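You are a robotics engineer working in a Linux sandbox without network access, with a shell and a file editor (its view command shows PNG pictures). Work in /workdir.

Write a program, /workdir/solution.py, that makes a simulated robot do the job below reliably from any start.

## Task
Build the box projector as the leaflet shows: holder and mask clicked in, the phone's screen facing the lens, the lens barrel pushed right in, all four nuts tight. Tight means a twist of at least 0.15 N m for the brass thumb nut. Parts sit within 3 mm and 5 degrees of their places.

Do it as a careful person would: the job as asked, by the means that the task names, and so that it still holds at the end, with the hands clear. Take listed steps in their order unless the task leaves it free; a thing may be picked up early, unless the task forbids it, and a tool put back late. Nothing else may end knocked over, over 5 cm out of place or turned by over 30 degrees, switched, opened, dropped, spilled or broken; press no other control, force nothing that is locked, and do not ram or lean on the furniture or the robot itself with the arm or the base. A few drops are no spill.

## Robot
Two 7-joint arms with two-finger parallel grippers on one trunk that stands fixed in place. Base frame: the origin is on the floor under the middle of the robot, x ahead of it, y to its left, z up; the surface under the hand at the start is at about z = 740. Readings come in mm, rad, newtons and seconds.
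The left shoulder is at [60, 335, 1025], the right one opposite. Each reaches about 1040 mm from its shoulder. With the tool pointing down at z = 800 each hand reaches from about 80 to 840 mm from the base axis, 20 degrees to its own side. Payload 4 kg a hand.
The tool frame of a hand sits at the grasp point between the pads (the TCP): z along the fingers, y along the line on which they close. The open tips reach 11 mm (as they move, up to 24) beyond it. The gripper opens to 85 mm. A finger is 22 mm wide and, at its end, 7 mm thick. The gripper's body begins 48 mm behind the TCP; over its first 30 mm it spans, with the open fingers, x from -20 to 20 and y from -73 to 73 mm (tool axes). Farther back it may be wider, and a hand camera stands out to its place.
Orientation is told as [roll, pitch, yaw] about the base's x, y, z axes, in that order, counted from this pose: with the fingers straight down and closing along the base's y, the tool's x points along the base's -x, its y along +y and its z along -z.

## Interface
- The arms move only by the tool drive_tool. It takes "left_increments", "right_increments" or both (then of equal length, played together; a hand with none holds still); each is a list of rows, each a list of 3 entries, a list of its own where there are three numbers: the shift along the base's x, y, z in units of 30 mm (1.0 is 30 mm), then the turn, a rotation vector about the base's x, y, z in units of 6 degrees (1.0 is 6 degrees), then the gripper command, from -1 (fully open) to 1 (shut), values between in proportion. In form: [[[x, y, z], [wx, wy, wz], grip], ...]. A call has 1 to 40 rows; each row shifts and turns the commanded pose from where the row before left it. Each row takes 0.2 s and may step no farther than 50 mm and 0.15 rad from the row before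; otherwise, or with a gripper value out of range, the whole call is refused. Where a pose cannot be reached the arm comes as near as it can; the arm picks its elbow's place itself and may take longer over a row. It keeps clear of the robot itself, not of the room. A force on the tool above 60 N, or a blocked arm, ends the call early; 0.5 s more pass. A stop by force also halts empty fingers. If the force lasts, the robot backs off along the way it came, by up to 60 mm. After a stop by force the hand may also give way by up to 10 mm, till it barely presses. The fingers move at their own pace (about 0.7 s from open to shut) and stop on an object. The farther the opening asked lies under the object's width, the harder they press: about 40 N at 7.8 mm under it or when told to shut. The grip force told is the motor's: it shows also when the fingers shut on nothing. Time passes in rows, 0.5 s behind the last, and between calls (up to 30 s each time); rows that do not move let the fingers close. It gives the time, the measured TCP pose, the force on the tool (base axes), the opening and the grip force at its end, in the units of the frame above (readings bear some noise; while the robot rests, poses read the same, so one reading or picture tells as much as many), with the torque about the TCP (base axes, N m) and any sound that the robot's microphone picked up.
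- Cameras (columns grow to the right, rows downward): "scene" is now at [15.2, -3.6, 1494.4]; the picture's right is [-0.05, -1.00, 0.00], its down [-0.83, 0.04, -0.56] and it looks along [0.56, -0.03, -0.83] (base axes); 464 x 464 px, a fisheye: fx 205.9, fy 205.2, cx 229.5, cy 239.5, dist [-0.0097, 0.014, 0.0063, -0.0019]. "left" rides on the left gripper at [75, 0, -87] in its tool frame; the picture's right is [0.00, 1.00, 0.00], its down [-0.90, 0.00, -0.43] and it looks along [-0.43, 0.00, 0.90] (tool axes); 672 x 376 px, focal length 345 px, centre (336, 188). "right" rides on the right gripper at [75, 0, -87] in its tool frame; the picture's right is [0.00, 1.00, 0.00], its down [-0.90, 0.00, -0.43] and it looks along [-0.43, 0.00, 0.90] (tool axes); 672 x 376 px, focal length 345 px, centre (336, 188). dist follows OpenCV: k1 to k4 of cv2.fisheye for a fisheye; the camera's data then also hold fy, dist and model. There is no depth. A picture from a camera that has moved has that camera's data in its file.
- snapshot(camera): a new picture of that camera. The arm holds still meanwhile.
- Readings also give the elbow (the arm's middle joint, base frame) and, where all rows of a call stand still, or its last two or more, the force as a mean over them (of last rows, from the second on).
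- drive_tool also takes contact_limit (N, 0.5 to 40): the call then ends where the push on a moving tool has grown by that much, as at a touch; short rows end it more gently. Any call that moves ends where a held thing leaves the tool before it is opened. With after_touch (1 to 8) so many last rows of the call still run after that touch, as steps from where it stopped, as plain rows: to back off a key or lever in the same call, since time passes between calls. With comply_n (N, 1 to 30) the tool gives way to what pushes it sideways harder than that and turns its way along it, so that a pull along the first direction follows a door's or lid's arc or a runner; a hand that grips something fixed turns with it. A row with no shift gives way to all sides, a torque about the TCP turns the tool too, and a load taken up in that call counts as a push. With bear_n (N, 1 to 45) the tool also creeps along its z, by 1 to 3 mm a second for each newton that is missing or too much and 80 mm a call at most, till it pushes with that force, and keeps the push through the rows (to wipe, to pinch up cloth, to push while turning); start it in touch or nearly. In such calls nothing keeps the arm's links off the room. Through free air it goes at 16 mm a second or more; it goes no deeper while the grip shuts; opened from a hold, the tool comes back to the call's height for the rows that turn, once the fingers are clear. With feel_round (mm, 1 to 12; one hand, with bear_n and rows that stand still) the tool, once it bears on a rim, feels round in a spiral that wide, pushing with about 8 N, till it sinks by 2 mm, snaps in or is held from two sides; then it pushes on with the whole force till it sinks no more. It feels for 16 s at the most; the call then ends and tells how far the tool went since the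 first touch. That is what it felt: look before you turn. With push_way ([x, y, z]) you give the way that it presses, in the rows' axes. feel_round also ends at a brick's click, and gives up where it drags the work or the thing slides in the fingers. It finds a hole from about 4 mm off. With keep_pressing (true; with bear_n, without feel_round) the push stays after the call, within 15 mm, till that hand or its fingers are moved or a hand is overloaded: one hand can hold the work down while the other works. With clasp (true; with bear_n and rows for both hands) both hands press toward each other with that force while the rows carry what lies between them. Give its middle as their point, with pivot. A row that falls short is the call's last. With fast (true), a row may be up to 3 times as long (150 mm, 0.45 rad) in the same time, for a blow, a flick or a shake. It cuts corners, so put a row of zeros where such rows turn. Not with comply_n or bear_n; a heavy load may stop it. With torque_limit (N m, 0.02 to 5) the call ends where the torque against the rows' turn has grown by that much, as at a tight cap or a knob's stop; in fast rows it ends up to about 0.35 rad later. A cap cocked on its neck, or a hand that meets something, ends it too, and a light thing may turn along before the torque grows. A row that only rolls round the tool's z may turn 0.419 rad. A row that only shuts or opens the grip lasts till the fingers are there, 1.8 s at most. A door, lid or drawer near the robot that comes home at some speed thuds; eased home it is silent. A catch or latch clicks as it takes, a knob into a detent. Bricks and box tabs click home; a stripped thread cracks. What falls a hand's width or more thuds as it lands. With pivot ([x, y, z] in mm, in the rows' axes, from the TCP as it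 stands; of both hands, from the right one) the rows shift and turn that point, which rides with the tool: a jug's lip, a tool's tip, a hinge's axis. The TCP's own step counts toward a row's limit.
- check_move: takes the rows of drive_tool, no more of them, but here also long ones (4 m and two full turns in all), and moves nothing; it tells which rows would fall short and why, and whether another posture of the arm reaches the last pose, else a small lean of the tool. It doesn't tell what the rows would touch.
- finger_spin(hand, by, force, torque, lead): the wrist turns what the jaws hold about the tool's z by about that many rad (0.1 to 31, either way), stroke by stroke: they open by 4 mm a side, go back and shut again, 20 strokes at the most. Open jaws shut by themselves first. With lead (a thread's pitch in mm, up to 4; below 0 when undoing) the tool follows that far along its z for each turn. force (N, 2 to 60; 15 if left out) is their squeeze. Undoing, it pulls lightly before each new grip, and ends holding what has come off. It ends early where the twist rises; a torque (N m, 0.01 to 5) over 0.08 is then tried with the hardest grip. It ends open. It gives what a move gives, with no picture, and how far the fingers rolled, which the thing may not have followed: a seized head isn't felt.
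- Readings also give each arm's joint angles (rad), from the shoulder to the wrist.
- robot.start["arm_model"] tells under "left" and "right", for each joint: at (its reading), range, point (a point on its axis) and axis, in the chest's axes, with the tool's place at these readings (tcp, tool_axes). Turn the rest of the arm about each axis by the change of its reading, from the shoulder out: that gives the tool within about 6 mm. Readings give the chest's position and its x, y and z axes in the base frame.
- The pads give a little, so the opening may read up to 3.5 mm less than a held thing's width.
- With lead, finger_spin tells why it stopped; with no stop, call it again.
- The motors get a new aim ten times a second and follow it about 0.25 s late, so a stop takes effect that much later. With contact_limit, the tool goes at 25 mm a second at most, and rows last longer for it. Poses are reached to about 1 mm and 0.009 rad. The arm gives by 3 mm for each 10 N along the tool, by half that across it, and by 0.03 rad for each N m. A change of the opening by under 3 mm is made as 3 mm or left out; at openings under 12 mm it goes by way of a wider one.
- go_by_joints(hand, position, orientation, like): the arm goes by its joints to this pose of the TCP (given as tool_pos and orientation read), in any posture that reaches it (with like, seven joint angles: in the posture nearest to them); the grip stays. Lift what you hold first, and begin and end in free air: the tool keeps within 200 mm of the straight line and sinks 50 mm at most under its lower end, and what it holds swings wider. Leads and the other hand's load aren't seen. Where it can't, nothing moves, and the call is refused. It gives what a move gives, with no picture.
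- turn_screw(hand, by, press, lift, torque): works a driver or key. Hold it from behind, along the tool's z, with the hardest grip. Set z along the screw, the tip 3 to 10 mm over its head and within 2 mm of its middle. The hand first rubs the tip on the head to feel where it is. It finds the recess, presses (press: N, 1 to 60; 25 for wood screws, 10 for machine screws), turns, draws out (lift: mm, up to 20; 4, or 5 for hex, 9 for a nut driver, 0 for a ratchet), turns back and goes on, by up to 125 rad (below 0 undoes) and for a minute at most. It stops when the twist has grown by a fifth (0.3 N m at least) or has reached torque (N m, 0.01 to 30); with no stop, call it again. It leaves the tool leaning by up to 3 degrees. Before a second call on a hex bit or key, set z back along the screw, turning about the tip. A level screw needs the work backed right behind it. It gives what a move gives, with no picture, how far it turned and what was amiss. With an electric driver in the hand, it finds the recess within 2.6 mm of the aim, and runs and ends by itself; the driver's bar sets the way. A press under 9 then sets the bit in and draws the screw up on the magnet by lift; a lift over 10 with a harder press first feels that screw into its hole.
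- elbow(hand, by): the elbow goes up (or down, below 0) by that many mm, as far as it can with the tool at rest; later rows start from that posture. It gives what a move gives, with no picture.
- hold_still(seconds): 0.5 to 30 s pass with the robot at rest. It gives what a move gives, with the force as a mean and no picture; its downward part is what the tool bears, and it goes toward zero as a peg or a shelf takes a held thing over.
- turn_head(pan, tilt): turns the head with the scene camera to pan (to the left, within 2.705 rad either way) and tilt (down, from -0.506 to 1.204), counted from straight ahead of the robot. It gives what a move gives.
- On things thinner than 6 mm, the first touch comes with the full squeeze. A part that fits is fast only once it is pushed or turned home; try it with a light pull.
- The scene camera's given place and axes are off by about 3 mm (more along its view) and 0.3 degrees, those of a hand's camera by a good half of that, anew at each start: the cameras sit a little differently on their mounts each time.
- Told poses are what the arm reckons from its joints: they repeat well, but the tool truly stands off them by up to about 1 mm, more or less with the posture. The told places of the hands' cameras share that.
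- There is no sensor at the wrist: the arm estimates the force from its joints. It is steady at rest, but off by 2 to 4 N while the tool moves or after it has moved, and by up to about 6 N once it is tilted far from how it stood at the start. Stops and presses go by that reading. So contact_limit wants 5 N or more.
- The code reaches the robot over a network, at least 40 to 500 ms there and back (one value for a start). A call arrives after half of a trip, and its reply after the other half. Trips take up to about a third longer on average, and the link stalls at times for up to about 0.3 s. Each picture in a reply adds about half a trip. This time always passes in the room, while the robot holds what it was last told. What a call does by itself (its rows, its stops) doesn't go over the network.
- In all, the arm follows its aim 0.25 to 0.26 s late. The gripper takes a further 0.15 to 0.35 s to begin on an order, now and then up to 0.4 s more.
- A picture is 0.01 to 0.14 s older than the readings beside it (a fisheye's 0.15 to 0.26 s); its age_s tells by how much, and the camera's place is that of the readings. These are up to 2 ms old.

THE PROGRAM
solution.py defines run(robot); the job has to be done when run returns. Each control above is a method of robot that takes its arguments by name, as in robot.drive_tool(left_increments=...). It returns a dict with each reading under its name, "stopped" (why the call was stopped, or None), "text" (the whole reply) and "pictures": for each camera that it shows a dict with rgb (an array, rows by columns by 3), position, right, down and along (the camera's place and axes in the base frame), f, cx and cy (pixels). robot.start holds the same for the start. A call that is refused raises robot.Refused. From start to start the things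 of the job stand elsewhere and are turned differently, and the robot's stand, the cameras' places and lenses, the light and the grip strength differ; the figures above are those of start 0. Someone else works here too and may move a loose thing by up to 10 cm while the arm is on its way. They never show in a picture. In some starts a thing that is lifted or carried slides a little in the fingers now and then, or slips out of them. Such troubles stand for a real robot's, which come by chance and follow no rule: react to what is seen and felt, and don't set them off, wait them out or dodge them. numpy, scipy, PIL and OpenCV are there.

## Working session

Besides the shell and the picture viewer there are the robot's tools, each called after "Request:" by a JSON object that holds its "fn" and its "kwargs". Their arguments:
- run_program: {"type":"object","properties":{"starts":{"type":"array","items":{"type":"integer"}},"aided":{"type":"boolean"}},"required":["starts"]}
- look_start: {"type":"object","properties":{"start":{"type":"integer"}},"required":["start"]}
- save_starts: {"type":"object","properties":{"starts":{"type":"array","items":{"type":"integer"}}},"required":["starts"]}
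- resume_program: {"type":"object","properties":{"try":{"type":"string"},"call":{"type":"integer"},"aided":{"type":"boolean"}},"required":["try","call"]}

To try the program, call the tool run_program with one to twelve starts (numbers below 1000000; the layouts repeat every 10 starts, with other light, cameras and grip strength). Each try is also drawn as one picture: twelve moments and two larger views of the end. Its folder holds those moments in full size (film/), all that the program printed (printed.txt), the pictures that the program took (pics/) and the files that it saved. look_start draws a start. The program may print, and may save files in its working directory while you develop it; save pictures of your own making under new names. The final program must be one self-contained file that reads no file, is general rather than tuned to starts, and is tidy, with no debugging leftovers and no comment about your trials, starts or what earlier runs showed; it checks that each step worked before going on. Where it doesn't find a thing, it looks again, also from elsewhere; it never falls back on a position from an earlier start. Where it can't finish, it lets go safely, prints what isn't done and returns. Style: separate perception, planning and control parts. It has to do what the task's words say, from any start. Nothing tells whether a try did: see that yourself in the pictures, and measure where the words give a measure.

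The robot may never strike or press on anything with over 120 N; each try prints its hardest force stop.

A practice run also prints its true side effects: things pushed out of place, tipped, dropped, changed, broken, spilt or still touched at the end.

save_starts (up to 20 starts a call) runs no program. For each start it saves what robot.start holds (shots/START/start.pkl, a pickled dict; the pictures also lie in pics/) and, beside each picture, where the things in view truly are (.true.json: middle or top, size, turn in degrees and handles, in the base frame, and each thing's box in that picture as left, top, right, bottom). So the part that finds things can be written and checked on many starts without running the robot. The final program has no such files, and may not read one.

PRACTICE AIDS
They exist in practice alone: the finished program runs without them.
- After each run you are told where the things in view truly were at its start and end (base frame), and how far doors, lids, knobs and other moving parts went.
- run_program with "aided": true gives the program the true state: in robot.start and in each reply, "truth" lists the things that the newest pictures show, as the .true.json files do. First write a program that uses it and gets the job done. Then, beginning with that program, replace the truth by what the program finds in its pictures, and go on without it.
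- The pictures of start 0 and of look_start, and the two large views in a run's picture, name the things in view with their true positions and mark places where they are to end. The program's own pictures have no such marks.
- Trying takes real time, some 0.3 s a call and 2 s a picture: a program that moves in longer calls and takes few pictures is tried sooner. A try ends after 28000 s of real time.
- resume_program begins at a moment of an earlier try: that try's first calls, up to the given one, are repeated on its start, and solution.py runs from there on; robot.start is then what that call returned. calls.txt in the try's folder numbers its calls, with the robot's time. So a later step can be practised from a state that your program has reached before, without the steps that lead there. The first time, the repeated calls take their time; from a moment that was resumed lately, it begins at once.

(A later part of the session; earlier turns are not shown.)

```bash
cd /workdir; for s in 104 105; do echo == $s; dev/lg 014 $s 67 2000 | grep -v '] \. ' | grep -v ' rack \|anchor' | cut -c1-200 | head -70; done; echo == 108; dev/lg 014 108 67 2000 | grep -v '] \. ' | grep -v ' rack \|anchor' | cut -c1-220 | head -40
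```

```text
== 104
[69 206] detected lid [-322.18 101.95 -0.24] [0.01 -0. 1.] q 0.82 2099
[69 206] detected holder [-35.98 181.15 3.09] [0. -0. 1.] q 0.89 2187
[69 206] detected nut [-168.25 134.15 -5.7] [0. 0. 1.] q 0.83 548
[69 206] detected nut [-213.21 -35.05 -5.47] [0. 0. 1.] q 0.83 1066
[69 206] detected nut [-168.18 41.99 -5.65] [0. -0. 1.] q 0.79 1218
[69 206] detected nut [-206.6 -108.86 -7.5] [-0. 0. -1.] q 0.51 602
[69 206] detected post [-442.72 -145.71 19.45] [0. 0. 1.] q 0.76 465
[69 206] detected post [-342.98 -119.16 18.98] [-0. -0. 1.] q 0.76 640
[69 206] detected post [-211.25 -231.14 18.26] [-0. -0. 1.] q 0.74 414
[69 206] detected post [-323.59 -157.41 -11.] [-0. 1. -0.] q 0.90 454
[69 206] CARRY holder left [-35.98 181.15 3.09] -> [-62. 0. 7.3]
[74 250] approach holder [-0.32 -0.23 0.59 -0.06 0.13 -0.04] q 0.96 208 TRUE-fit [0.1 -0.2 -1.5] yaw 1.0 tilt 0
[77 255] approach holder [-0.18 -0.39 0.46 -0.14 0.18 -0.04] q 0.92 422 TRUE-fit [-0. -0.1 -1.3] yaw 1.0 tilt 0
[87 280] sight holder slid [-0.34 -0.08 -0.27 0.04 0.19 -0.09] off [0.1 0.35 21.39 0.35 0.34 -0.25] q 0.86 433 TRUE-fit [-0.2 -0.7 -0.4] yaw 90.0 tilt 0
[91 285] sight holder slid [-0.08 -0.01 0.03 0.01 0.14 0.12] off [-0.26 0.02 19.98 -0.16 -0.04 0.28] q 0.82 435 TRUE-fit [-0.8 -0.3 -1.] yaw 90.0 tilt 0
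[95 290] sight holder slid [-0.01 0. -0.38 0.04 0.04 0.02] off [0.26 -0.28 11.5 -0.12 -0. -0.17] q 0.83 433 TRUE-fit [-0.4 -0. -0.5] yaw 90.0 tilt 0
[97 295] slide to 3.5 at [-0.07 0.14 6.35 0.4 0. -0.04] F [-1.5, 0.3, 5.8]
[101 299] sight holder slid [-0.06 0. 0.25 0.03 0.19 0.02] off [-0.31 0.15 19.8 0.43 0.19 -0.1] q 0.85 434 TRUE-fit [0.2 -0.5 -0.8] yaw 90.0 tilt 0
[105 304] sight holder slid [-0.02 -0.01 0.2 -0.07 0.06 0.01] off [-0.33 -0.06 20.69 0.35 0.25 -0.09] q 0.83 434 TRUE-fit [0.2 -0.3 -0.7] yaw 90.0 tilt 0
[109 309] sight holder slid [-0.01 0.01 -0.24 0.08 0.03 0.01] off [0.26 0.37 11.48 -0.19 -0.23 0.38] q 0.82 434 TRUE-fit [-0.4 -0.7 -0.5] yaw 90.0 tilt 1
[111 314] slide to 3.5 at [-0.11 0.07 6.04 0.03 0.4 -0.01] F [-1.3, 0.9, 5.2]
[115 318] sight holder slid [-0.02 0. 0.14 -0.04 0.07 -0.] off [0.04 -0.23 20.38 -0. 0.35 -0.08] q 0.83 434 TRUE-fit [-0.1 -0.1 -0.4] yaw 90.0 tilt 0
[119 323] sight holder slid [-0.03 0. 0.06 -0.01 0.09 0.01] off [1.01 -0.22 20.24 -0.01 0.44 -0.07] q 0.82 434 TRUE-fit [-0.1 -0.1 -0.3] yaw 90.0 tilt 0
[123 328] sight holder slid [-0.01 -0.01 -0.48 -0.03 0.05 0.01] off [1.59 -0.04 10.96 -0.04 0.04 0.] q 0.83 433 TRUE-fit [0.3 -0.3 0.] yaw 90.0 tilt 1
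[125 333] slide to 3.5 at [1.84 0.76 7.46 -0.04 -0.02 -0.07] F [-0.9, 0.4, 6.2]
[129 336] sight holder slid [-0.03 0.01 0.45 0.07 0.13 -0.] off [1.69 0.98 20.81 0.03 0.11 -0.01] q 0.81 434 TRUE-fit [0.2 -0.3 -0.8] yaw 90.0 tilt 1
[133 342] sight holder slid [-0.04 0. -0. -0.04 0.14 -0.] off [-1.36 -0.02 19.71 -0.02 0.25 -0.01] q 0.83 434 TRUE-fit [0.3 -0.3 -0.7] yaw 90.0 tilt 1
[137 347] sight holder slid [-0.08 0.02 -0.24 0.1 0.35 0.] off [-0.9 0.14 12. 0.2 0.08 -0.08] q 0.82 435 TRUE-fit [-0.2 -0.5 -0.] yaw 90.0 tilt 1
[139 352] slide to 3.5 at [-1.15 0.37 5.92 0.26 -0.09 0.02] F [-2.2, -1.2, 5.6]
[143 356] sight holder slid [-0. -0.02 0.34 -0.09 0.01 -0.] off [-1.83 0.3 19.92 0.05 0.15 -0.07] q 0.83 435 TRUE-fit [-0.3 -0.6 -0.9] yaw 90.0 tilt 1
[147 361] sight holder slid [0.02 0.01 -0.13 0.05 -0.07 -0.] off [-0.11 1.21 19.69 0.1 0.08 -0.07] q 0.81 435 TRUE-fit [0. -0.5 -0.7] yaw 90.0 tilt 1
[151 366] sight holder slid [-0.01 -0. -0.25 0.07 0.05 0.01] off [0.02 1.68 12.03 0.11 -0.21 0.3] q 0.80 436 TRUE-fit [-0.1 -1. -0.1] yaw 90.0 tilt 2
[153 371] slide to 3.5 at [-0.65 0.8 7.04 0.16 -0.09 0.02] F [-1.2, 0.8, 1.5]
[157 375] sight holder slid [-0. -0.01 0.35 0.02 -0.01 -0.01] off [-0.09 1.38 19.77 0.12 -0.1 0.13] q 0.83 437 TRUE-fit [-0. -0.7 -0.8] yaw 90.0 tilt 2
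[161 380] sight holder slid [0.04 0.02 0.12 -0.07 -0.19 -0.02] off [-0.24 -1.51 20.49 0.05 -0.29 0.12] q 0.82 437 TRUE-fit [0.1 -0.8 -0.5] yaw 90.0 tilt 2
[165 385] sight holder slid [0.05 0.01 -0.27 0.07 -0.18 0.02] off [0.73 -1.83 11.37 -0.4 0.04 -0.39] q 0.82 434 TRUE-fit [0.2 -0.5 -0.4] yaw 90.0 tilt 1
[167 390] slide to 3.5 at [-0.2 -0.22 6.26 0.29 0.04 0.08] F [-0.8, -0.8, 4.7]
[171 393] sight holder slid [-0.02 -0.05 0.35 -0.18 0.08 0.01] off [-0.02 -0.24 20.79 0.4 0.12 0.09] q 0.83 435 TRUE-fit [-0.1 -0.1 -0.8] yaw 90.0 tilt 1
[175 398] sight holder slid [-0.02 0.01 -0.27 0.05 0.07 0.] off [0.66 1.55 19.38 -0.07 0.19 0.09] q 0.81 436 TRUE-fit [0.2 0.1 -0.4] yaw 90.0 tilt 1
[179 404] sight holder slid [0. 0. -0.29 0.12 -0.01 0.] off [1.76 1.78 11.91 0.1 0.18 0.1] q 0.80 435 TRUE-fit [0.1 -0.1 0.1] yaw 90.0 tilt 1
[181 408] slide to 3.5 at [1.86 1.57 7.81 0.11 -0.21 0.05] F [-1.5, 1.0, 7.9]
[185 412] sight holder slid [-0.02 0.01 0.2 -0.01 0.06 0.] off [1.86 1.64 20.19 -0.02 -0.27 0.15] q 0.83 437 TRUE-fit [0. 0. -0.2] yaw 90.0 tilt 2
[189 417] sight holder slid [0.03 0.01 0.25 -0.06 -0.14 -0.02] off [-1.26 -1.31 19.87 0.04 -0.4 -0.39] q 0.82 438 TRUE-fit [0.2 -0. -0.9] yaw 90.0 tilt 2
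[193 422] sight holder slid [-0.04 -0. -0.39 0.04 0.18 0.] off [-1.11 -1.98 12.59 0.13 0.18 0.07] q 0.83 434 TRUE-fit [0. -0.3 -0.6] yaw 90.0 tilt 1
[195 427] slide to 3.5 at [-0.56 -0.98 7.89 0.13 0.07 0.06] F [-1.9, -1.5, 1.3]
[199 431] sight holder slid [0.02 0. 0.26 -0.06 -0.15 -0.01] off [-1.49 -1.28 19.85 0.08 0.03 0.06] q 0.82 435 TRUE-fit [0.4 -0. -0.9] yaw 90.0 tilt 1
[203 436] sight holder slid [-0.01 -0. 0.07 0.03 0.04 -0.] off [0.9 -1.18 19.82 0.11 0.07 0.06] q 0.83 435 TRUE-fit [-0. -0.1 -0.8] yaw 90.0 tilt 1
[207 441] sight holder slid [0.02 -0. -0.3 -0.01 -0.07 0.01] off [2.02 -2.08 11.69 -0.36 -0. 0.07] q 0.83 433 TRUE-fit [-0.1 -0.2 -0.7] yaw 90.0 tilt 1
[209 446] slide to 3.5 at [1.72 -1.01 7.5 0.04 -0. 0.07] F [-2.2, 0.9, 9.1]
[213 449] sight holder slid [0.01 -0.01 0.44 0.01 -0.07 -0.01] off [1.63 -1.29 20.66 0.11 -0.07 0.06] q 0.82 434 TRUE-fit [0.3 -0. -0.7] yaw 90.0 tilt 1
[217 454] sight holder slid [0. -0.01 -0.23 -0.07 0.03 0.01] off [-1.37 1.7 19.73 0.04 -0.04 0.07] q 0.84 435 TRUE-fit [0.3 -0. -0.8] yaw 90.0 tilt 1
[221 459] sight holder slid [-0.03 0. -0.21 0.13 0.13 0.01] off [-1.2 1.8 11.92 0.18 0.09 0.08] q 0.80 436 TRUE-fit [0.1 -0.1 0.1] yaw 90.0 tilt 1
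[223 464] slide to 3.5 at [-0.93 0.73 6.77 0. -0.13 -0.18] F [-1.8, -0.8, 6.2]
[224 466] TROUBLE the holder does not go in
[232 494] CARRY holder left [-34.79 181.11 3.17] -> [-62. 0. 7.3]
[237 502] approach holder [-0.45 -0.35 0.47 0. -0.03 -0.08] q 0.92 214 TRUE-fit [0.1 -0.1 -1.4] yaw 1.0 tilt 0
[240 507] approach holder [-0.14 -0.37 0.33 -0.01 0.1 -0.07] q 0.91 424 TRUE-fit [-0.3 -0.1 -1.3] yaw 1.0 tilt 0
[249 530] sight holder slid [0.02 -0.02 -2.87 -3.09 0.36 -0.03] off [-0.21 0.03 18.37 -3.07 0.38 -0.28] q 0.80 413 TRUE-fit [0.1 -0.4 -0.4] yaw 90.0 tilt 3
[253 534] sight holder slid [-0.08 -0.19 0.1 -0.29 0.35 0.] off [-0.09 -0.13 20.16 -0.38 0.33 0.01] q 0.80 413 TRUE-fit [-0. -0.2 -0.2] yaw 90.0 tilt 1
[257 540] sight holder slid [-0.13 0.02 -0.35 0.22 0.47 0.03] off [-0.38 0.22 11.67 0.36 0.69 0.08] q 0.77 414 TRUE-fit [0.3 -0.5 0.3] yaw 90.0 tilt 1
[259 544] slide to 3.5 at [-0.06 0.39 5.78 0.07 0.13 -0.09] F [0.5, 0.7, 3.6]
[263 548] sight holder slid [-0.12 0.08 0.46 -0. 0.43 0.02] off [0.27 0.67 20.27 -0.16 0.33 0.12] q 0.79 414 TRUE-fit [0.6 0. -0.3] yaw 90.0 tilt 1
[267 553] sight holder slid [-0.07 -0.03 -0. 0.08 0.28 0.01] off [0.22 -0.12 20.24 0.44 0.16 0.1] q 0.78 416 TRUE-fit [0.7 -0.2 -0.3] yaw 90.0 tilt 2
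[271 558] sight holder slid [-0.14 0.08 -0.35 0.04 0.53 0.] off [-1.02 -0.49 11.53 -0.03 0.69 0.1] q 0.81 415 TRUE-fit [0.9 0.2 0.4] yaw 90.0 tilt 2
[273 563] slide to 3.5 at [-0.67 0.46 5.77 0.09 0.07 -0.07] F [-2.5, 2.3, 4.1]
[277 566] sight holder slid [-0.04 0.06 0.39 0.24 0.14 0.02] off [-0.58 0.67 20.52 0.21 0.04 -0.2] q 0.81 416 TRUE-fit [0.5 0. -0.5] yaw 90.0 tilt 3
[281 571] sight holder slid [-0.05 -0.01 0.04 0.09 0.18 0.] off [1.47 0.66 19.46 0.3 0.22 -0.2] q 0.80 416 TRUE-fit [0.4 0. -0.5] yaw 90.0 tilt 3
[285 576] sight holder slid [-0.02 -0.07 -0.2 -0.1 0.08 0.] off [1.11 -0.45 11.8 -0.32 0.3 0.26] q 0.80 414 TRUE-fit [0.8 -0.9 0.2] yaw 90.0 tilt 3
[287 581] slide to 3.5 at [1.32 0.23 7.23 0.09 -0.2 -0.29] F [-1.7, 1.7, 7.2]
[291 585] sight holder slid [-0.02 -0.08 0.23 -0.17 0.08 -0.01] off [1.8 0.39 20.58 -0.03 -0.12 -0.3] q 0.80 416 TRUE-fit [0.1 -0.7 -0.6] yaw 90.0 tilt 3
== 105
[67 160] detected lid [-322.03 101.79 -0.16] [0. -0. 1.] q 0.78 2001
[67 160] detected holder [-148.04 171.25 3.89] [-0.08 0.01 1.] q 0.84 1703
[67 160] detected nut [-168.26 97.84 -5.64] [0. -0. 1.] q 0.81 661
[67 160] detected nut [-180.22 -34.99 -5.52] [0. -0. 1.] q 0.76 1059
[67 160] detected nut [-168.14 41.95 -5.46] [0. -0. 1.] q 0.75 1136
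[67 160] detected nut [-219.39 -109.75 -13.96] [0. -0. -1.] q 0.46 427
[67 160] detected post [-419.31 -137.02 18.89] [-0. 0. 1.] q 0.79 457
[67 160] detected post [-267.45 -7.87 27.12] [0. 0. 1.] q 0.78 911
[67 160] detected post [-356.58 -60.07 27.13] [0. -0. 1.] q 0.76 849
[67 160] detected post [-322.69 -147.32 18.52] [-0. 0. 1.] q 0.75 558
[67 160] CARRY holder left [-148.04 171.25 3.89] -> [-62. 0. 7.3]
[72 202] approach holder [0.57 -0.01 0.22 -0.21 -0.14 -0.36] q 0.77 272 TRUE-fit [-0.3 -0.6 -0.9] yaw -3.0 tilt 5
[75 205] approach holder [0.55 -0.04 0.15 -0.43 -0.29 -0.36] q 0.75 506 TRUE-fit [-0.3 -0.5 -0.9] yaw -3.0 tilt 5
[85 227] sight holder slid [-0.04 0.12 -0.07 -0.64 0.6 0.45] off [-0.17 0.15 21.75 -0.85 0.65 0.43] q 0.74 428 TRUE-fit [0.3 -0.5 -0.8] yaw -90.0 tilt 2
[89 230] sight holder slid [-0.1 -0.02 -0.09 -0.03 0.53 0.01] off [0.08 -0.12 20.06 -0.08 0.37 -0.03] q 0.82 433 TRUE-fit [0.1 -0.2 -0.1] yaw -90.0 tilt 1
[93 233] sight holder slid [-0.08 -0.08 -0.14 -0.07 0.24 -0.06] off [-0.02 -0.01 11.82 0.07 0.21 -0.16] q 0.81 431 TRUE-fit [0.2 -0.3 -0.9] yaw -90.0 tilt 0
[95 236] slide to 3.5 at [-0.32 0.04 6.92 -0.04 0.21 -0.04] F [-1.6, -0.2, 5.7]
[99 239] sight holder slid [-0.09 -0.01 0.15 0.06 0.21 -0.08] off [-0.61 -0.51 20.17 0.13 0.42 -0.24] q 0.79 433 TRUE-fit [0.8 0.2 -0.2] yaw -90.0 tilt 0
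[103 242] sight holder slid [-0.01 0.06 -0.04 -0.04 0.08 -0.01] off [-0.02 0.84 20.12 0.09 0.5 0.27] q 0.82 431 TRUE-fit [0.2 -0.2 -0.2] yaw -90.0 tilt 0
[107 246] sight holder slid [-0.01 -0.05 -0.05 0. -0.08 -0.05] off [-0.14 -1.11 11.27 -0.13 -0.27 -0.2] q 0.73 433 TRUE-fit [0.3 -0.2 -0.3] yaw -90.0 tilt 0
[109 249] slide to 3.5 at [-0.08 0.19 6.87 -0.13 -0.16 -0.2] F [-2.2, 0.5, 6.5]
[113 252] sight holder slid [0.01 0.05 -0.02 0.09 0.09 0.06] off [-0.23 0.54 19.96 -0.04 -0.18 -0.2] q 0.79 433 TRUE-fit [0.4 0.1 -1.] yaw -90.0 tilt 0
[117 255] sight holder slid [-0.02 0.02 0.06 -0.01 0.07 -0.01] off [1.16 0.23 20.51 -0.11 -0.12 -0.16] q 0.82 433 TRUE-fit [1. -0.6 -0.6] yaw -90.0 tilt 0
[121 258] sight holder slid [0.03 -0.01 -0.04 0.02 -0.19 -0.05] off [1.88 0.55 11.58 -0.03 -0.31 0.21] q 0.77 431 TRUE-fit [0.3 0.1 -0.6] yaw -90.0 tilt 0
[123 261] slide to 3.5 at [0.31 0.04 6.87 0.2 0.55 0.1] F [-0.3, 2.8, 5.0]
[127 264] sight holder slid [0.02 -0. 0.08 -0.3 0.02 -0.05] off [0.53 -0.28 20.06 -0.16 1.02 0.1] q 0.83 433 TRUE-fit [0.6 -0.1 -1.1] yaw -90.0 tilt 1
[131 268] sight holder slid [-0.01 -0.06 0.02 0.07 -0.04 -0.02] off [-1.86 0.21 20.28 0.26 -0.22 -0.06] q 0.82 433 TRUE-fit [1. 0.4 -0.3] yaw -90.0 tilt 1
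[135 271] sight holder slid [0.01 0.03 -0.08 -0.04 -0.08 -0.03] off [-1.05 0.37 11.5 0.05 0.17 -0.08] q 0.80 432 TRUE-fit [0.2 0.3 -0.6] yaw -90.0 tilt 0
[137 274] slide to 3.5 at [-0.45 -0.11 6.2 0.11 -0.29 -0.03] F [0.4, -0.9, 3.7]
[141 277] sight holder slid [-0.02 0.1 0.22 0.19 0.01 -0.03] off [-0.2 -0.1 20.32 0.3 -0.22 0.] q 0.80 432 TRUE-fit [0.4 -0.2 -0.4] yaw -90.0 tilt 1
[145 280] sight holder slid [0.06 -0.11 -0.32 -0.05 -0.09 0.01] off [-0.57 0.37 20.21 -0.26 -0.49 0.01] q 0.81 431 TRUE-fit [0.7 0.3 -0.3] yaw -90.0 tilt 1
[149 284] sight holder slid [-0.02 0.02 0.12 0.07 -0.08 -0.05] off [0.36 1.74 11.82 0.15 0. -0.1] q 0.80 429 TRUE-fit [0.8 -0.1 -0.9] yaw -90.0 tilt 0
[151 287] slide to 3.5 at [-0.19 1.38 7.92 0.04 0.12 -0.04] F [-1.7, 0.2, 6.0]
[155 290] sight holder slid [0.01 -0.05 0. -0.12 -0.08 -0.] off [-0.45 1.49 19.63 0.03 -0.02 -0.04] q 0.81 431 TRUE-fit [0.6 0.2 -0.7] yaw -90.0 tilt 0
[159 293] sight holder slid [0.01 0.03 0.12 -0.02 -0.08 0.01] off [0.66 -0.88 20.15 0.01 -0.1 -0.03] q 0.80 431 TRUE-fit [0.5 -0.5 -0.2] yaw -90.0 tilt 0
[163 297] sight holder slid [0.02 0.02 -0.11 -0.02 -0.13 -0.02] off [-0.07 -2.11 12.14 -0.13 0.12 -0.05] q 0.81 428 TRUE-fit [0.2 -0.2 -0.2] yaw -90.0 tilt 0
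[165 300] slide to 3.5 at [-0.52 -0.37 6.04 -0.01 0.23 -0.04] F [-1.4, -0.1, 5.0]
[169 303] sight holder slid [-0.01 0.02 0.11 0. 0.03 0.03] off [-0.68 -0.39 20.04 -0.13 0.15 -0.02] q 0.80 432 TRUE-fit [0.8 0. -0.1] yaw -90.0 tilt 0
[173 306] sight holder slid [0.04 -0.07 -0.18 0.01 -0.02 0.01] off [1.06 1.44 20.06 -0.12 0.13 -0.01] q 0.84 430 TRUE-fit [0.1 0.2 -0.1] yaw -90.0 tilt 0
[177 309] sight holder slid [0.01 0.01 0.06 0.05 -0.18 -0.01] off [1.92 1.45 11.62 0.15 -0.39 -0.01] q 0.78 429 TRUE-fit [0.2 0.2 -0.7] yaw -90.0 tilt 0
[179 313] slide to 3.5 at [1.77 2.5 7.82 0.04 -0.05 -0.07] F [-1.3, 0.8, 6.4]
[183 316] sight holder slid [-0.03 0.04 0.16 -0.09 0.02 -0.01] off [2.05 3.04 19.97 -0.05 -0.02 -0.09] q 0.80 431 TRUE-fit [0.1 -0.4 -1.] yaw -90.0 tilt 0
[187 319] sight holder slid [-0.01 -0.03 -0.07 -0.06 0.08 -0.01] off [-1.57 -2.09 20.01 -0.11 0.06 -0.1] q 0.81 433 TRUE-fit [0.7 -0.3 -0.1] yaw -90.0 tilt 0
[191 322] sight holder slid [0.04 -0.04 -0.21 -0.08 -0.07 0.02] off [-1.33 -1.71 12. 0.33 0.22 0.44] q 0.83 429 TRUE-fit [0.5 0.4 -0.1] yaw -90.0 tilt 0
[193 326] slide to 3.5 at [-0.36 -0.26 6.5 -0.02 -0.18 -0.03] F [0.0, -1.8, 3.7]
[197 329] sight holder slid [-0.03 0.07 0.36 0. -0.07 0.06] off [-0.66 -0.03 19.56 -0.13 -0.54 -0.04] q 0.79 432 TRUE-fit [0.8 -0.3 -0.6] yaw -90.0 tilt 1
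[201 332] sight holder slid [0.01 -0.01 -0.12 -0.04 -0.07 -0.01] off [1.56 -1.22 20.33 -0.34 -0.15 0.02] q 0.78 433 TRUE-fit [0.6 -0.1 -0.4] yaw -90.0 tilt 0
[205 336] sight holder slid [0.03 -0.05 -0.13 -0.06 -0.15 -0.02] off [1.69 -0.95 12.11 0.12 -0.07 -0.06] q 0.80 429 TRUE-fit [0.5 -0.4 -0.2] yaw -90.0 tilt 0
[207 339] slide to 3.5 at [1.49 -2. 8.01 0. -0.07 -0.] F [-0.9, 1.0, 5.4]
[211 342] sight holder slid [-0.02 0.07 0.17 -0. 0.04 0.02] off [1.28 -2.58 20.07 0.11 -0.03 0.02] q 0.79 433 TRUE-fit [0.9 0.2 -0.1] yaw -90.0 tilt 0
[215 346] sight holder slid [0.03 -0.1 -0.18 -0.08 0.01 0.01] off [-1.69 1.43 20.09 0.03 -0.02 -0.03] q 0.83 433 TRUE-fit [0.9 0.2 -0.2] yaw -90.0 tilt 0
[219 349] sight holder slid [-0.01 0.07 0.09 0.07 -0.14 -0.04] off [-1.4 1.29 11.98 0.1 -0.16 -0.07] q 0.75 429 TRUE-fit [0.6 0.4 -1.] yaw -90.0 tilt 0
[221 353] slide to 3.5 at [-1.08 2.14 7.88 -0.01 0.24 -0.01] F [-1.2, 0.0, 6.1]
[222 354] TROUBLE the holder does not go in
[230 378] CARRY holder left [-147.73 170.81 4.4] -> [-62. 0. 7.3]
[235 393] approach holder [-0.8 0.91 -1.05 -5.27 0.24 0.13] q 0.78 257 TRUE-fit [0.7 -0.1 -0.2] yaw -3.0 tilt 5
[238 400] approach holder [-0.74 0.94 -1.11 -5.43 0.25 0.08] q 0.76 517 TRUE-fit [0.7 -0.1 -0.1] yaw -3.0 tilt 5
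[242 406] TROUBLE the arm did not get there
[250 426] CARRY holder left [-148.09 171.78 3.93] -> [-62. 0. 7.3]
[255 431] approach holder [-0.11 4.05 -0.76 0.2 -0.1 -0.85] q 0.63 230 TRUE-fit [1.4 -3.2 -0.] yaw -4.0 tilt 5
[258 438] approach holder [0.54 4.03 -2.04 -0.01 -0.14 -0.97] q 0.57 456 TRUE-fit [0.8 -3.2 1.3] yaw -4.0 tilt 5
[267 463] sight holder slid [-0.69 0.73 1.76 0.58 -1.53 -0.13] off [-0.32 0.3 22.37 0.56 -1.68 -0.34] q 0.75 429 TRUE-fit [0.5 0.4 -0.4] yaw 90.0 tilt 3
[271 466] sight holder slid [0.14 -0.06 0.1 0.08 -0.8 0.01] off [0.44 -0.27 20.18 -0.05 -0.87 0.13] q 0.77 430 TRUE-fit [0.7 -0.1 -0.2] yaw 90.0 tilt 1
[275 470] sight holder slid [0.13 -0.05 -0.3 -0.12 -0.41 0.02] off [-0.04 0. 11.8 -0.11 -0.31 0.15] q 0.75 421 TRUE-fit [0.2 0.6 -0.9] yaw 90.0 tilt 0
[277 473] slide to 3.5 at [-0.14 0.46 6.7 0. -0.31 -0.2] F [-2.0, -0.2, 5.8]
[281 476] sight holder slid [0.04 -0.03 -0.02 -0.1 -0. 0.12] off [-0.2 0.48 19.98 -0.21 -0.31 -0.2] q 0.80 427 TRUE-fit [0.4 0.2 -1.] yaw 90.0 tilt 0
[285 480] sight holder slid [-0. 0.09 0.22 0.06 -0.01 -0.] off [0.05 -0.32 19.8 0.36 -0.2 -0.21] q 0.78 426 TRUE-fit [0.1 -0. -0.9] yaw 90.0 tilt 0
[289 483] sight holder slid [0.02 -0.06 -0.08 -0.05 -0.06 -0.02] off [-0.15 -0.04 12.43 -0.26 0.03 0.36] q 0.78 421 TRUE-fit [0.3 -0.3 -0.5] yaw 90.0 tilt 1
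[291 486] slide to 3.5 at [0.15 0.49 6.74 0.02 0.26 -0.11] F [-3.2, 0.1, 7.3]
[295 489] sight holder slid [-0. -0.03 -0.1 -0.16 0.18 0.1] off [-0.05 0.62 19.63 -0.02 0.44 -0.13] q 0.79 426 TRUE-fit [0.2 0. -0.7] yaw 90.0 tilt 1
== 108
[68 157] detected lid [-322.29 101.8 0.09] [0. -0. 1.] q 0.78 2008
[68 157] detected holder [-109.7 193.85 0.63] [-1. -0. 0.01] q 0.80 1555
[68 157] detected nut [-155.35 37.01 -5.13] [0. -0. 1.] q 0.87 1211
[68 157] detected nut [-200.32 -20.07 -5.29] [0. 0. 1.] q 0.85 1011
[68 157] detected nut [-133.89 -217.15 -14.08] [0. -0. 1.] q 0.82 376
[68 157] detected nut [-179.35 106.05 -5.19] [0. 0. 1.] q 0.80 662
[68 157] detected post [-370.68 -18.98 27.82] [-0. 0. 1.] q 0.88 857
[68 157] detected post [-305.33 -149.01 18.56] [-0. 0. 1.] q 0.83 583
[68 157] detected post [-418.74 -18.89 27.76] [-0. 0.01 1.] q 0.76 743
[68 157] detected post [-260.22 -156.35 -11.46] [0. 1. 0.] q 0.89 511
[68 157] CARRY holder left [-109.7 193.85 0.63] -> [0. -165.23 27.]
[73 198] approach holder [-0.74 -1.19 0.05 -0.04 0.22 -0.] q 0.89 192 TRUE-fit [1. 1. -0.2] yaw -169.0 tilt 90
[76 202] approach holder [-0.49 -1.26 -0.2 -0.06 0.25 0.02] q 0.88 380 TRUE-fit [0.7 1.1 0.1] yaw -169.0 tilt 90
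[86 232] CARRY holder right [0.92 -164.43 27.22] -> [-62. 0. 7.3]
[95 262] approach holder [0.67 0.34 -0.65 0.06 0. 1.] q 0.89 207 TRUE-fit [-0.5 -0.9 -0.3] yaw -89.0 tilt 90
[98 266] approach holder [0.76 0.07 -0.95 0.12 -0.02 0.95] q 0.89 414 TRUE-fit [-0.6 -0.7 -0.] yaw -89.0 tilt 90
[102 273] TROUBLE go_by_joints was refused: it found no way there; nothing moved
[110 290] CARRY holder right [1.05 -163.98 26.14] -> [-62. 0. 7.3]
[115 297] approach holder [-0.82 0.04 0.04 -0.27 0.09 -0.21] q 0.90 202 TRUE-fit [-0.2 -0.1 0.1] yaw -91.0 tilt 90
[118 301] approach holder [-0.72 -0.1 0.27 -0.31 0.07 -0.3] q 0.90 409 TRUE-fit [-0.3 0. -0.2] yaw -91.0 tilt 90
[122 308] TROUBLE go_by_joints was refused: it found no way there; nothing moved
[130 326] CARRY holder right [0.39 -164.01 26.46] -> [-62. 0. 7.3]
[135 333] approach holder [-0.08 0.11 -0.36 -0.31 -0.05 -0.03] q 0.90 202 TRUE-fit [-0.3 -0.1 0.1] yaw -90.0 tilt 90
[138 337] approach holder [-0.17 0.18 -0.24 -0.3 -0.05 0.07] q 0.90 409 TRUE-fit [-0.2 -0.2 0.] yaw -90.0 tilt 90
[142 344] TROUBLE go_by_joints was refused: it found no way there; nothing moved
[150 361] CARRY holder right [0.43 -164.07 26.28] -> [-62. 0. 7.3]
[155 368] approach holder [-0.63 0.54 -0.08 -0.31 -0.04 -0.1] q 0.90 202 TRUE-fit [0.2 -0.5 0.] yaw -90.0 tilt 90
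[158 372] approach holder [-0.65 0.47 0.03 -0.4 -0.05 -0.08] q 0.91 409 TRUE-fit [0.3 -0.4 -0.1] yaw -90.0 tilt 90
[162 379] TROUBLE go_by_joints was refused: it found no way there; nothing moved
[170 396] CARRY holder right [0.86 -163.44 26.37] -> [-62. 0. 7.3]
[175 403] approach holder [-0.81 -0.3 -0.19 -0.37 -0.09 -0.45] q 0.90 202 TRUE-fit [0. -0.3 0.1] yaw -91.0 tilt 90
[178 407] approach holder [-0.7 -0.39 -0.17 -0.47 -0.1 -0.53] q 0.90 409 TRUE-fit [-0.1 -0.2 0.] yaw -91.0 tilt 90
[182 414] TROUBLE go_by_joints was refused: it found no way there; nothing moved
[190 432] CARRY holder right [1.02 -164.16 26.45] -> [-62. 0. 7.3]
[195 439] approach holder [-0.67 0.77 -0.35 -0.35 -0.07 -0.32] q 0.90 202 TRUE-fit [-0.3 -0.6 0.1] yaw -91.0 tilt 90
[198 443] approach holder [-0.71 0.65 -0.16 -0.42 -0.06 -0.33] q 0.90 409 TRUE-fit [-0.3 -0.5 -0.1] yaw -91.0 tilt 90
[202 450] TROUBLE go_by_joints was refused: it found no way there; nothing moved
[210 467] CARRY holder right [-0.06 -163.8 26.54] -> [-62. 0. 7.3]
[215 474] approach holder [0.38 0.39 -0.01 -0.43 -0.08 0.45] q 0.90 202 TRUE-fit [-0.3 -0.6 -0.3] yaw -90.0 tilt 90
[218 478] approach holder [0.3 0.21 -0.11 -0.7 -0.06 0.45] q 0.91 409 TRUE-fit [-0.2 -0.4 -0.2] yaw -90.0 tilt 90
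```

```bash
cd /workdir; ls runs/014_start101 | grep -v pkl; ls runs/014_start101/film | head -20; for s in 101 102 104 105 108; do grep -c "left the tool" runs/014_start$s/log.txt; done; cat runs/014_start101/calls.txt | head -5
```

```text
calls.txt
film
film.png
log.txt
pics
printed.txt
solution.py
00_0s.png
01_39s.png
02_77s.png
03_112s.png
04_145s.png
05_175s.png
06_247s.png
07_317s.png
08_406s.png
09_529s.png
10_630s.png
11_764s.png
1
0
0
0
0
1 0.3 s snapshot
2 3.0 s drive_tool
3 16.4 s go_by_joints
4 18.8 s go_by_joints
5 20.6 s hold_still
```

```bash
cd /workdir; cat dev/x1.py dev/x_common.py | cut -c1-220; ls runs; ls runs/011_start0 | head -30
```

```text
def run(robot):
    lab = Lab(robot); steps = leaflet_steps()
    lab.calib(lab.L); lab.calib(lab.R); lab.save()
    a = lab.pick("holder", steps[0], [lab.L])
    a.move(lab.at((0, 0, 14))); lab.sight("holder")
    probe(lab, [(2, 0), (1.3, 0), (.6, 0), (0, 2), (0, 1.3), (0, .6), (-1.3, 0), (0, -1.3), (0, 0)], 8, 3)
    a.move(lab.at((0, 0, 11))); lab.sight("holder"); a.move(lab.at((0, 0, 10)))
    push(lab, 8, (2, 4, 6, 8, 10, 12, 14, 16))
    a.move(lab.at((0, 0, 0))); lab.where("back")
    lab.release("holder")
    a = lab.pick("phone", steps[1], [lab.L])
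    a.move(lab.at((0, 0, 24))); lab.sight("white phone")
    a.feel(lab.at((0, 0, -4)), 8, 2); lab.where("feel")
    push(lab, 0, (0, 3, 0))
    lab.release("white phone")
    a = lab.pick("mask", steps[2], [lab.R])
    a.move(lab.at((0, 0, 14))); lab.sight("mask")
    probe(lab, [(2, 0), (1.3, 0), (.6, 0), (0, 2), (0, 1.3), (0, .6), (-1.3, 0), (0, -1.3), (0, 0)], 8, 3)
    a.move(lab.at((0, 0, 11))); lab.sight("mask"); a.move(lab.at((0, 0, 10)))
    push(lab, 8, (2, 4, 6, 8, 10, 12, 14, 16))
    a.move(lab.at((0, 0, 0))); lab.where("back")
    lab.release("mask")
    lab.save()
    note("real", time.time() - DEV["t0"])


TB = pose_of((560, 55, 761), turn(Z, -90))
class Lab:
    def __init__(s, robot):
        s.link = Link(robot); s.L, s.R = Arm(s.link, "left"), Arm(s.link, "right")
        s.fx = fixtures()
        for a in (s.L, s.R): a.joints.frame = TB.copy()
        iB = inverse(TB)
        s.parts = {"holder": [HOLDER, iB @ pose_of((710, 130, 765))], "phone": [PHONE, PHONE.racks[0]], "mask": [MASK, MASK.racks[0]],
                   "lid": [LID, iB @ pose_of((662, 377, 761), turn(Z, -90))], "b0": [BLUE, BLUE.racks[0]], "b1": [BLUE, BLUE.racks[1]],
                   "red": [RED, RED.racks[0]], "lens": [LENS, LENS.racks[0]], "barrel": [BARREL, BARREL.racks[0]],
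                   "p0": [POST, iB @ pose_of((342, 140, 780), turn(Z, 80))], "p1": [POST, iB @ pose_of((539, 504, 789), turn(Z, 108))],
                   "p2": [POST, iB @ pose_of((410, 411, 780), turn(Z, 63))], "p3": [POST, iB @ pose_of((394, 454, 750), turn(Z, -84) @ turn(X, 90))],
                   "n0": [NUT, iB @ pose_of((480, 266, 756))], "n1": [NUT, iB @ pose_of((526, 323, 756))],
                   "n2": [NUT, iB @ pose_of((645, 204, 756))], "n3": [NUT, iB @ pose_of((688, 233, 756))]}
    def other(s, a): return s.R if a is s.L else s.L
    def obs(s, a, *without):
        o = s.other(a)
        return list(s.fx.values()) + [Solid(k.shape.boxes, p) for n, (k, p) in s.parts.items() if n not in without] + [Solid(hand_boxes(o.opening), o.tool)]
    def go(s, a, pose): a.travel([pose], [hand_solid(round(a.opening))], s.obs(a))
    def park(s, a):
        sg = -1 if a is s.L else 1
        pose = viewpoint(np.array([0, 0, 60.]), 390, heading_of((sg * 330, -110)), -38)
        if apart(a.tool, pose)[0] > 10:
            if a.opening < 80: a.jaws(85)
            s.go(a, pose)
    def calib(s, a):
        s.park(s.other(a)); vs = []
        sg = 1 if a is s.L else -1
        for d, h, t in ((300, 270, 0), (280, 270 + 90 * sg, 25), (290, 90, 45), (260, 90, 15)):
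            s.go(a, viewpoint(np.zeros(3), d, h, t)); vs.append(a.look())
        m, plate = calibrate(vs)
        note("calib", a.side, difference(m, a.told_mount), difference(plate, np.eye(4)))
        a.mount = m; a.joints.frame = a.joints.frame @ plate
    def save(s):
        note("STATE", repr({a.side: (a.mount.round(5).tolist(), a.joints.frame.round(5).tolist()) for a in (s.L, s.R)}))
    def screens(s, *without):
        return [s.fx["racks"]] + [Solid(k.shape.boxes, p) for n, (k, p) in s.parts.items() if n not in without]
    def pick(s, name, seat, arms=None):
        kind, pose = s.parts[name]
        arms = arms or [s.L, s.R]
        c = plan_carry([a.joints for a in arms], pose, seat, s.obs(arms[0], name)[:-1])
        a = s.L if c.arm is s.L.joints else s.R
        s.park(s.other(a))
        a.jaws(c.pick.opening)
        a.travel(c.pick.empty[::-1] + c.pick.laden[1:], [hand_solid(c.pick.opening)], s.obs(a))
        vs = []; p = c.pick.pose
        for back in (70, 25):
            t = p @ c.grasp.hold
            a.move(shifted(t, -back * t[:3, 2])); vs.append(a.look())
            f = refine(kind.shape, c.pick.pose, vs, (.05, 2, .05, .5, .05, 1) if kind in (RED, BLUE) else (3, 3, .7, .5, .5, 4), s.screens(name) + [s.fx["table"]], start=p); p = f.pose
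            note("fit", name, difference(p, c.pick.pose), "q %.2f" % f.quality, f.count, f.doubt)
        t = p @ c.grasp.hold
        if not a.feel(t): note("TOUCHED on pick")
        a.jaws(0); note("gripped", a.opening, c.grasp.width)
        s.hold = inverse(p) @ a.tool; s.c = c; s.a = a; s.name = name; s.kind = kind
        d = t @ inverse(c.pick.laden[0])
        a.move(d @ c.pick.laden[1], step=10); a.move(d @ c.pick.laden[2])
        a.travel(c.place.laden[::-1] + c.place.empty[1:], [hand_solid(round(c.grasp.width)), Solid(kind.shape.boxes, inverse(s.hold))], s.obs(a, name))
        s.goal = c.place.pose
        return a
    def at(s, d, yaw=0): return turned(shifted(s.goal, np.array(d, float)), turn(Z, yaw)) @ s.hold
    def anchor(s, a, v, screens):
        f = refine(BASE, np.eye(4), [v], (1.5, 1.5, .7, .05, .05, .2), screens, spans=(5, 3, 2, 2))
        note("anchor", a.side, difference(f.pose, np.eye(4)), "q %.2f" % f.quality, f.count, f.doubt)
        if f.quality > .4: v.tool = inverse(f.pose) @ v.tool; a.joints.frame = a.joints.frame @ f.pose
    def sight(s, word):
        a, o = s.a, s.other(s.a)
        own, side = a.look(), o.look()
        held = Solid(s.kind.shape.boxes, own.tool @ inverse(s.hold)); hand = Solid(hand_boxes(a.opening), own.tool)
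        s.anchor(a, own, s.screens(s.name) + [held]); s.anchor(o, side, s.screens(s.name) + [held, hand])
        ex = own.tool @ inverse(s.hold)
        scr = s.screens(s.name) + [Solid(finger_boxes(a.opening), own.tool), s.fx["base"]]
        for vs in ([own, side],):
            f = locate(s.kind.shape, ex, vs, (3, 3, .6, .3, .3, 3), scr, own.tool[:3, [2, 0, 1]], 8, (-3, 0, 3))
            note("inhand", len(vs), difference(f.pose, ex), "q %.2f" % f.quality, f.count, f.doubt)
        s.hold = inverse(f.pose) @ own.tool
        note("held at", difference(f.pose, s.goal), f.pose[:3, 3], "truth", truth_of(word, f.pose[:3, 3], TB))
    def where(s, tag=""):
        note(tag, "part", difference(s.a.tool @ inverse(s.hold), s.goal), "F", s.a.force, "aim-tool", difference(s.a.aim, s.a.told)[:3])
    def release(s, word):
        a = s.a
        a.aim = a.aim; a.jaws(s.c.place.opening)
        s.parts[s.name][1] = s.goal
        a.move(s.c.place.empty[1], step=12); a.move(s.c.place.empty[2], rest=2)
        a.look(); note("released truth", truth_of(word, s.goal[:3, 3], TB))
    def load(s, state):
        for a in (s.L, s.R): a.mount, a.joints.frame = (pose_of(np.array(m)[:3, 3], Rotation.from_matrix(np.array(m)[:3, :3]).as_matrix()) for m in state[a.side])
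def probe(lab, offsets, top, depth, way=Z):
    a = lab.a
    for d in offsets:
        d = np.r_[d, 0] if way[2] else np.r_[0, d]
        a.move(lab.at(d + way * (top + 3)), step=5); a.wait(.5); p = difference(a.tool @ inverse(lab.hold), lab.goal)
        a.move(lab.at(d + way * (top - depth)), step=1.5); a.wait(.5); lab.where("PROBE %s from %s" % (d, p[:3]))
        a.move(lab.at(d + way * (top + 3)), step=5)
def push(lab, top, depths, way=Z):
    for d in depths:
        lab.a.move(lab.at(way * (top - d)), step=1.5); lab.a.wait(.5); lab.where("push %.1f" % (top - d))
002_start1
003_start0
004_start0
005_start0
006_start0
007_start0
007_start1
007_start2
007_start3
007_start4
007_start5
007_start6
007_start7
007_start8
007_start9
009_start0
010_start0
011_start0
012_start0
013_start0
014_start101
014_start102
014_start104
014_start105
014_start108
calls.txt
film
film.png
log.txt
pics
printed.txt
solution.py
v000.pkl
v001.pkl
v002.pkl
v003.pkl
v004.pkl
v005.pkl
v006.pkl
v007.pkl
v008.pkl
v009.pkl
v010.pkl
v011.pkl
v012.pkl
v013.pkl
v014.pkl
v015.pkl
v016.pkl
v017.pkl
v018.pkl
v019.pkl
v020.pkl
v021.pkl
v022.pkl
```

```bash
cd /workdir; for r in 009 010; do echo == $r; dev/lg $r 0 | grep -v '] \. ' | grep -i "push\|probe\|back\|held at\|released" | cut -c1-170 | head -60; done; dev/lg 014 104 94 98 | cut -c1-420
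```

```text
== 009
== 010
[43 122] held at [-0.81 1.78 18.4 0.28 0.41 0.07] [-62.81 1.78 25.9] truth (array([-63., 2., 26.]), 90.0, 0)
[73 168] held at [-1.18 2.2 10.85 -0.03 -0.01 0.07] [-63.18 2.2 18.35] truth (array([-64., 2., 19.]), 90.0, 0)
[78 179] back part [1.02 0.71 7.12 0.42 -0.02 0.] F [-3.97 -10.2 36.99] aim-tool [-0.52 1.02 -7.11]
[82 185] released truth (array([-64., 4., 15.]), 90.0, 0)
[94 290] . look l v027
[95 290] . look r v028
[95 290] anchor left [0. 0. 0. 0. 0. 0.] q 0.00 0
[95 290] anchor right [0. 0. 0. 0. 0. 0.] q 0.00 0
[95 290] sight holder slid [-0.01 0. -0.38 0.04 0.04 0.02] off [0.26 -0.28 11.5 -0.12 -0. -0.17] q 0.83 433 TRUE-fit [-0.4 -0. -0.5] yaw 90.0 tilt 0
[96 293] . drive l [544.0, 117.4, 804.3] F [-1.0, 0.3, -1.0] T [-0.04, -0.2, 0.04] o 25.9 q [0.15 0.78 -0.47 1.66 0.59 0.72 -0.92] 
[97 295] . drive l {'contact_limit': 10} [544.0, 117.1, 800.9] F [-1.5, 0.3, 5.8] T [0.14, -0.06, 0.05] o 25.9 q [0.15 0.79 -0.47 1.66 0.6 0.71 -0.93] 
[97 295] slide to 3.5 at [-0.07 0.14 6.35 0.4 0. -0.04] F [-1.5, 0.3, 5.8]
[98 297] . drive l {'contact_limit': 15} [544.0, 117.4, 814.2] F [-0.3, -1.0, -0.3] T [0.26, -0.14, -0.15] o 25.9 q [0.14 0.76 -0.48 1.66 0.58 0.74 -0.91] 
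```

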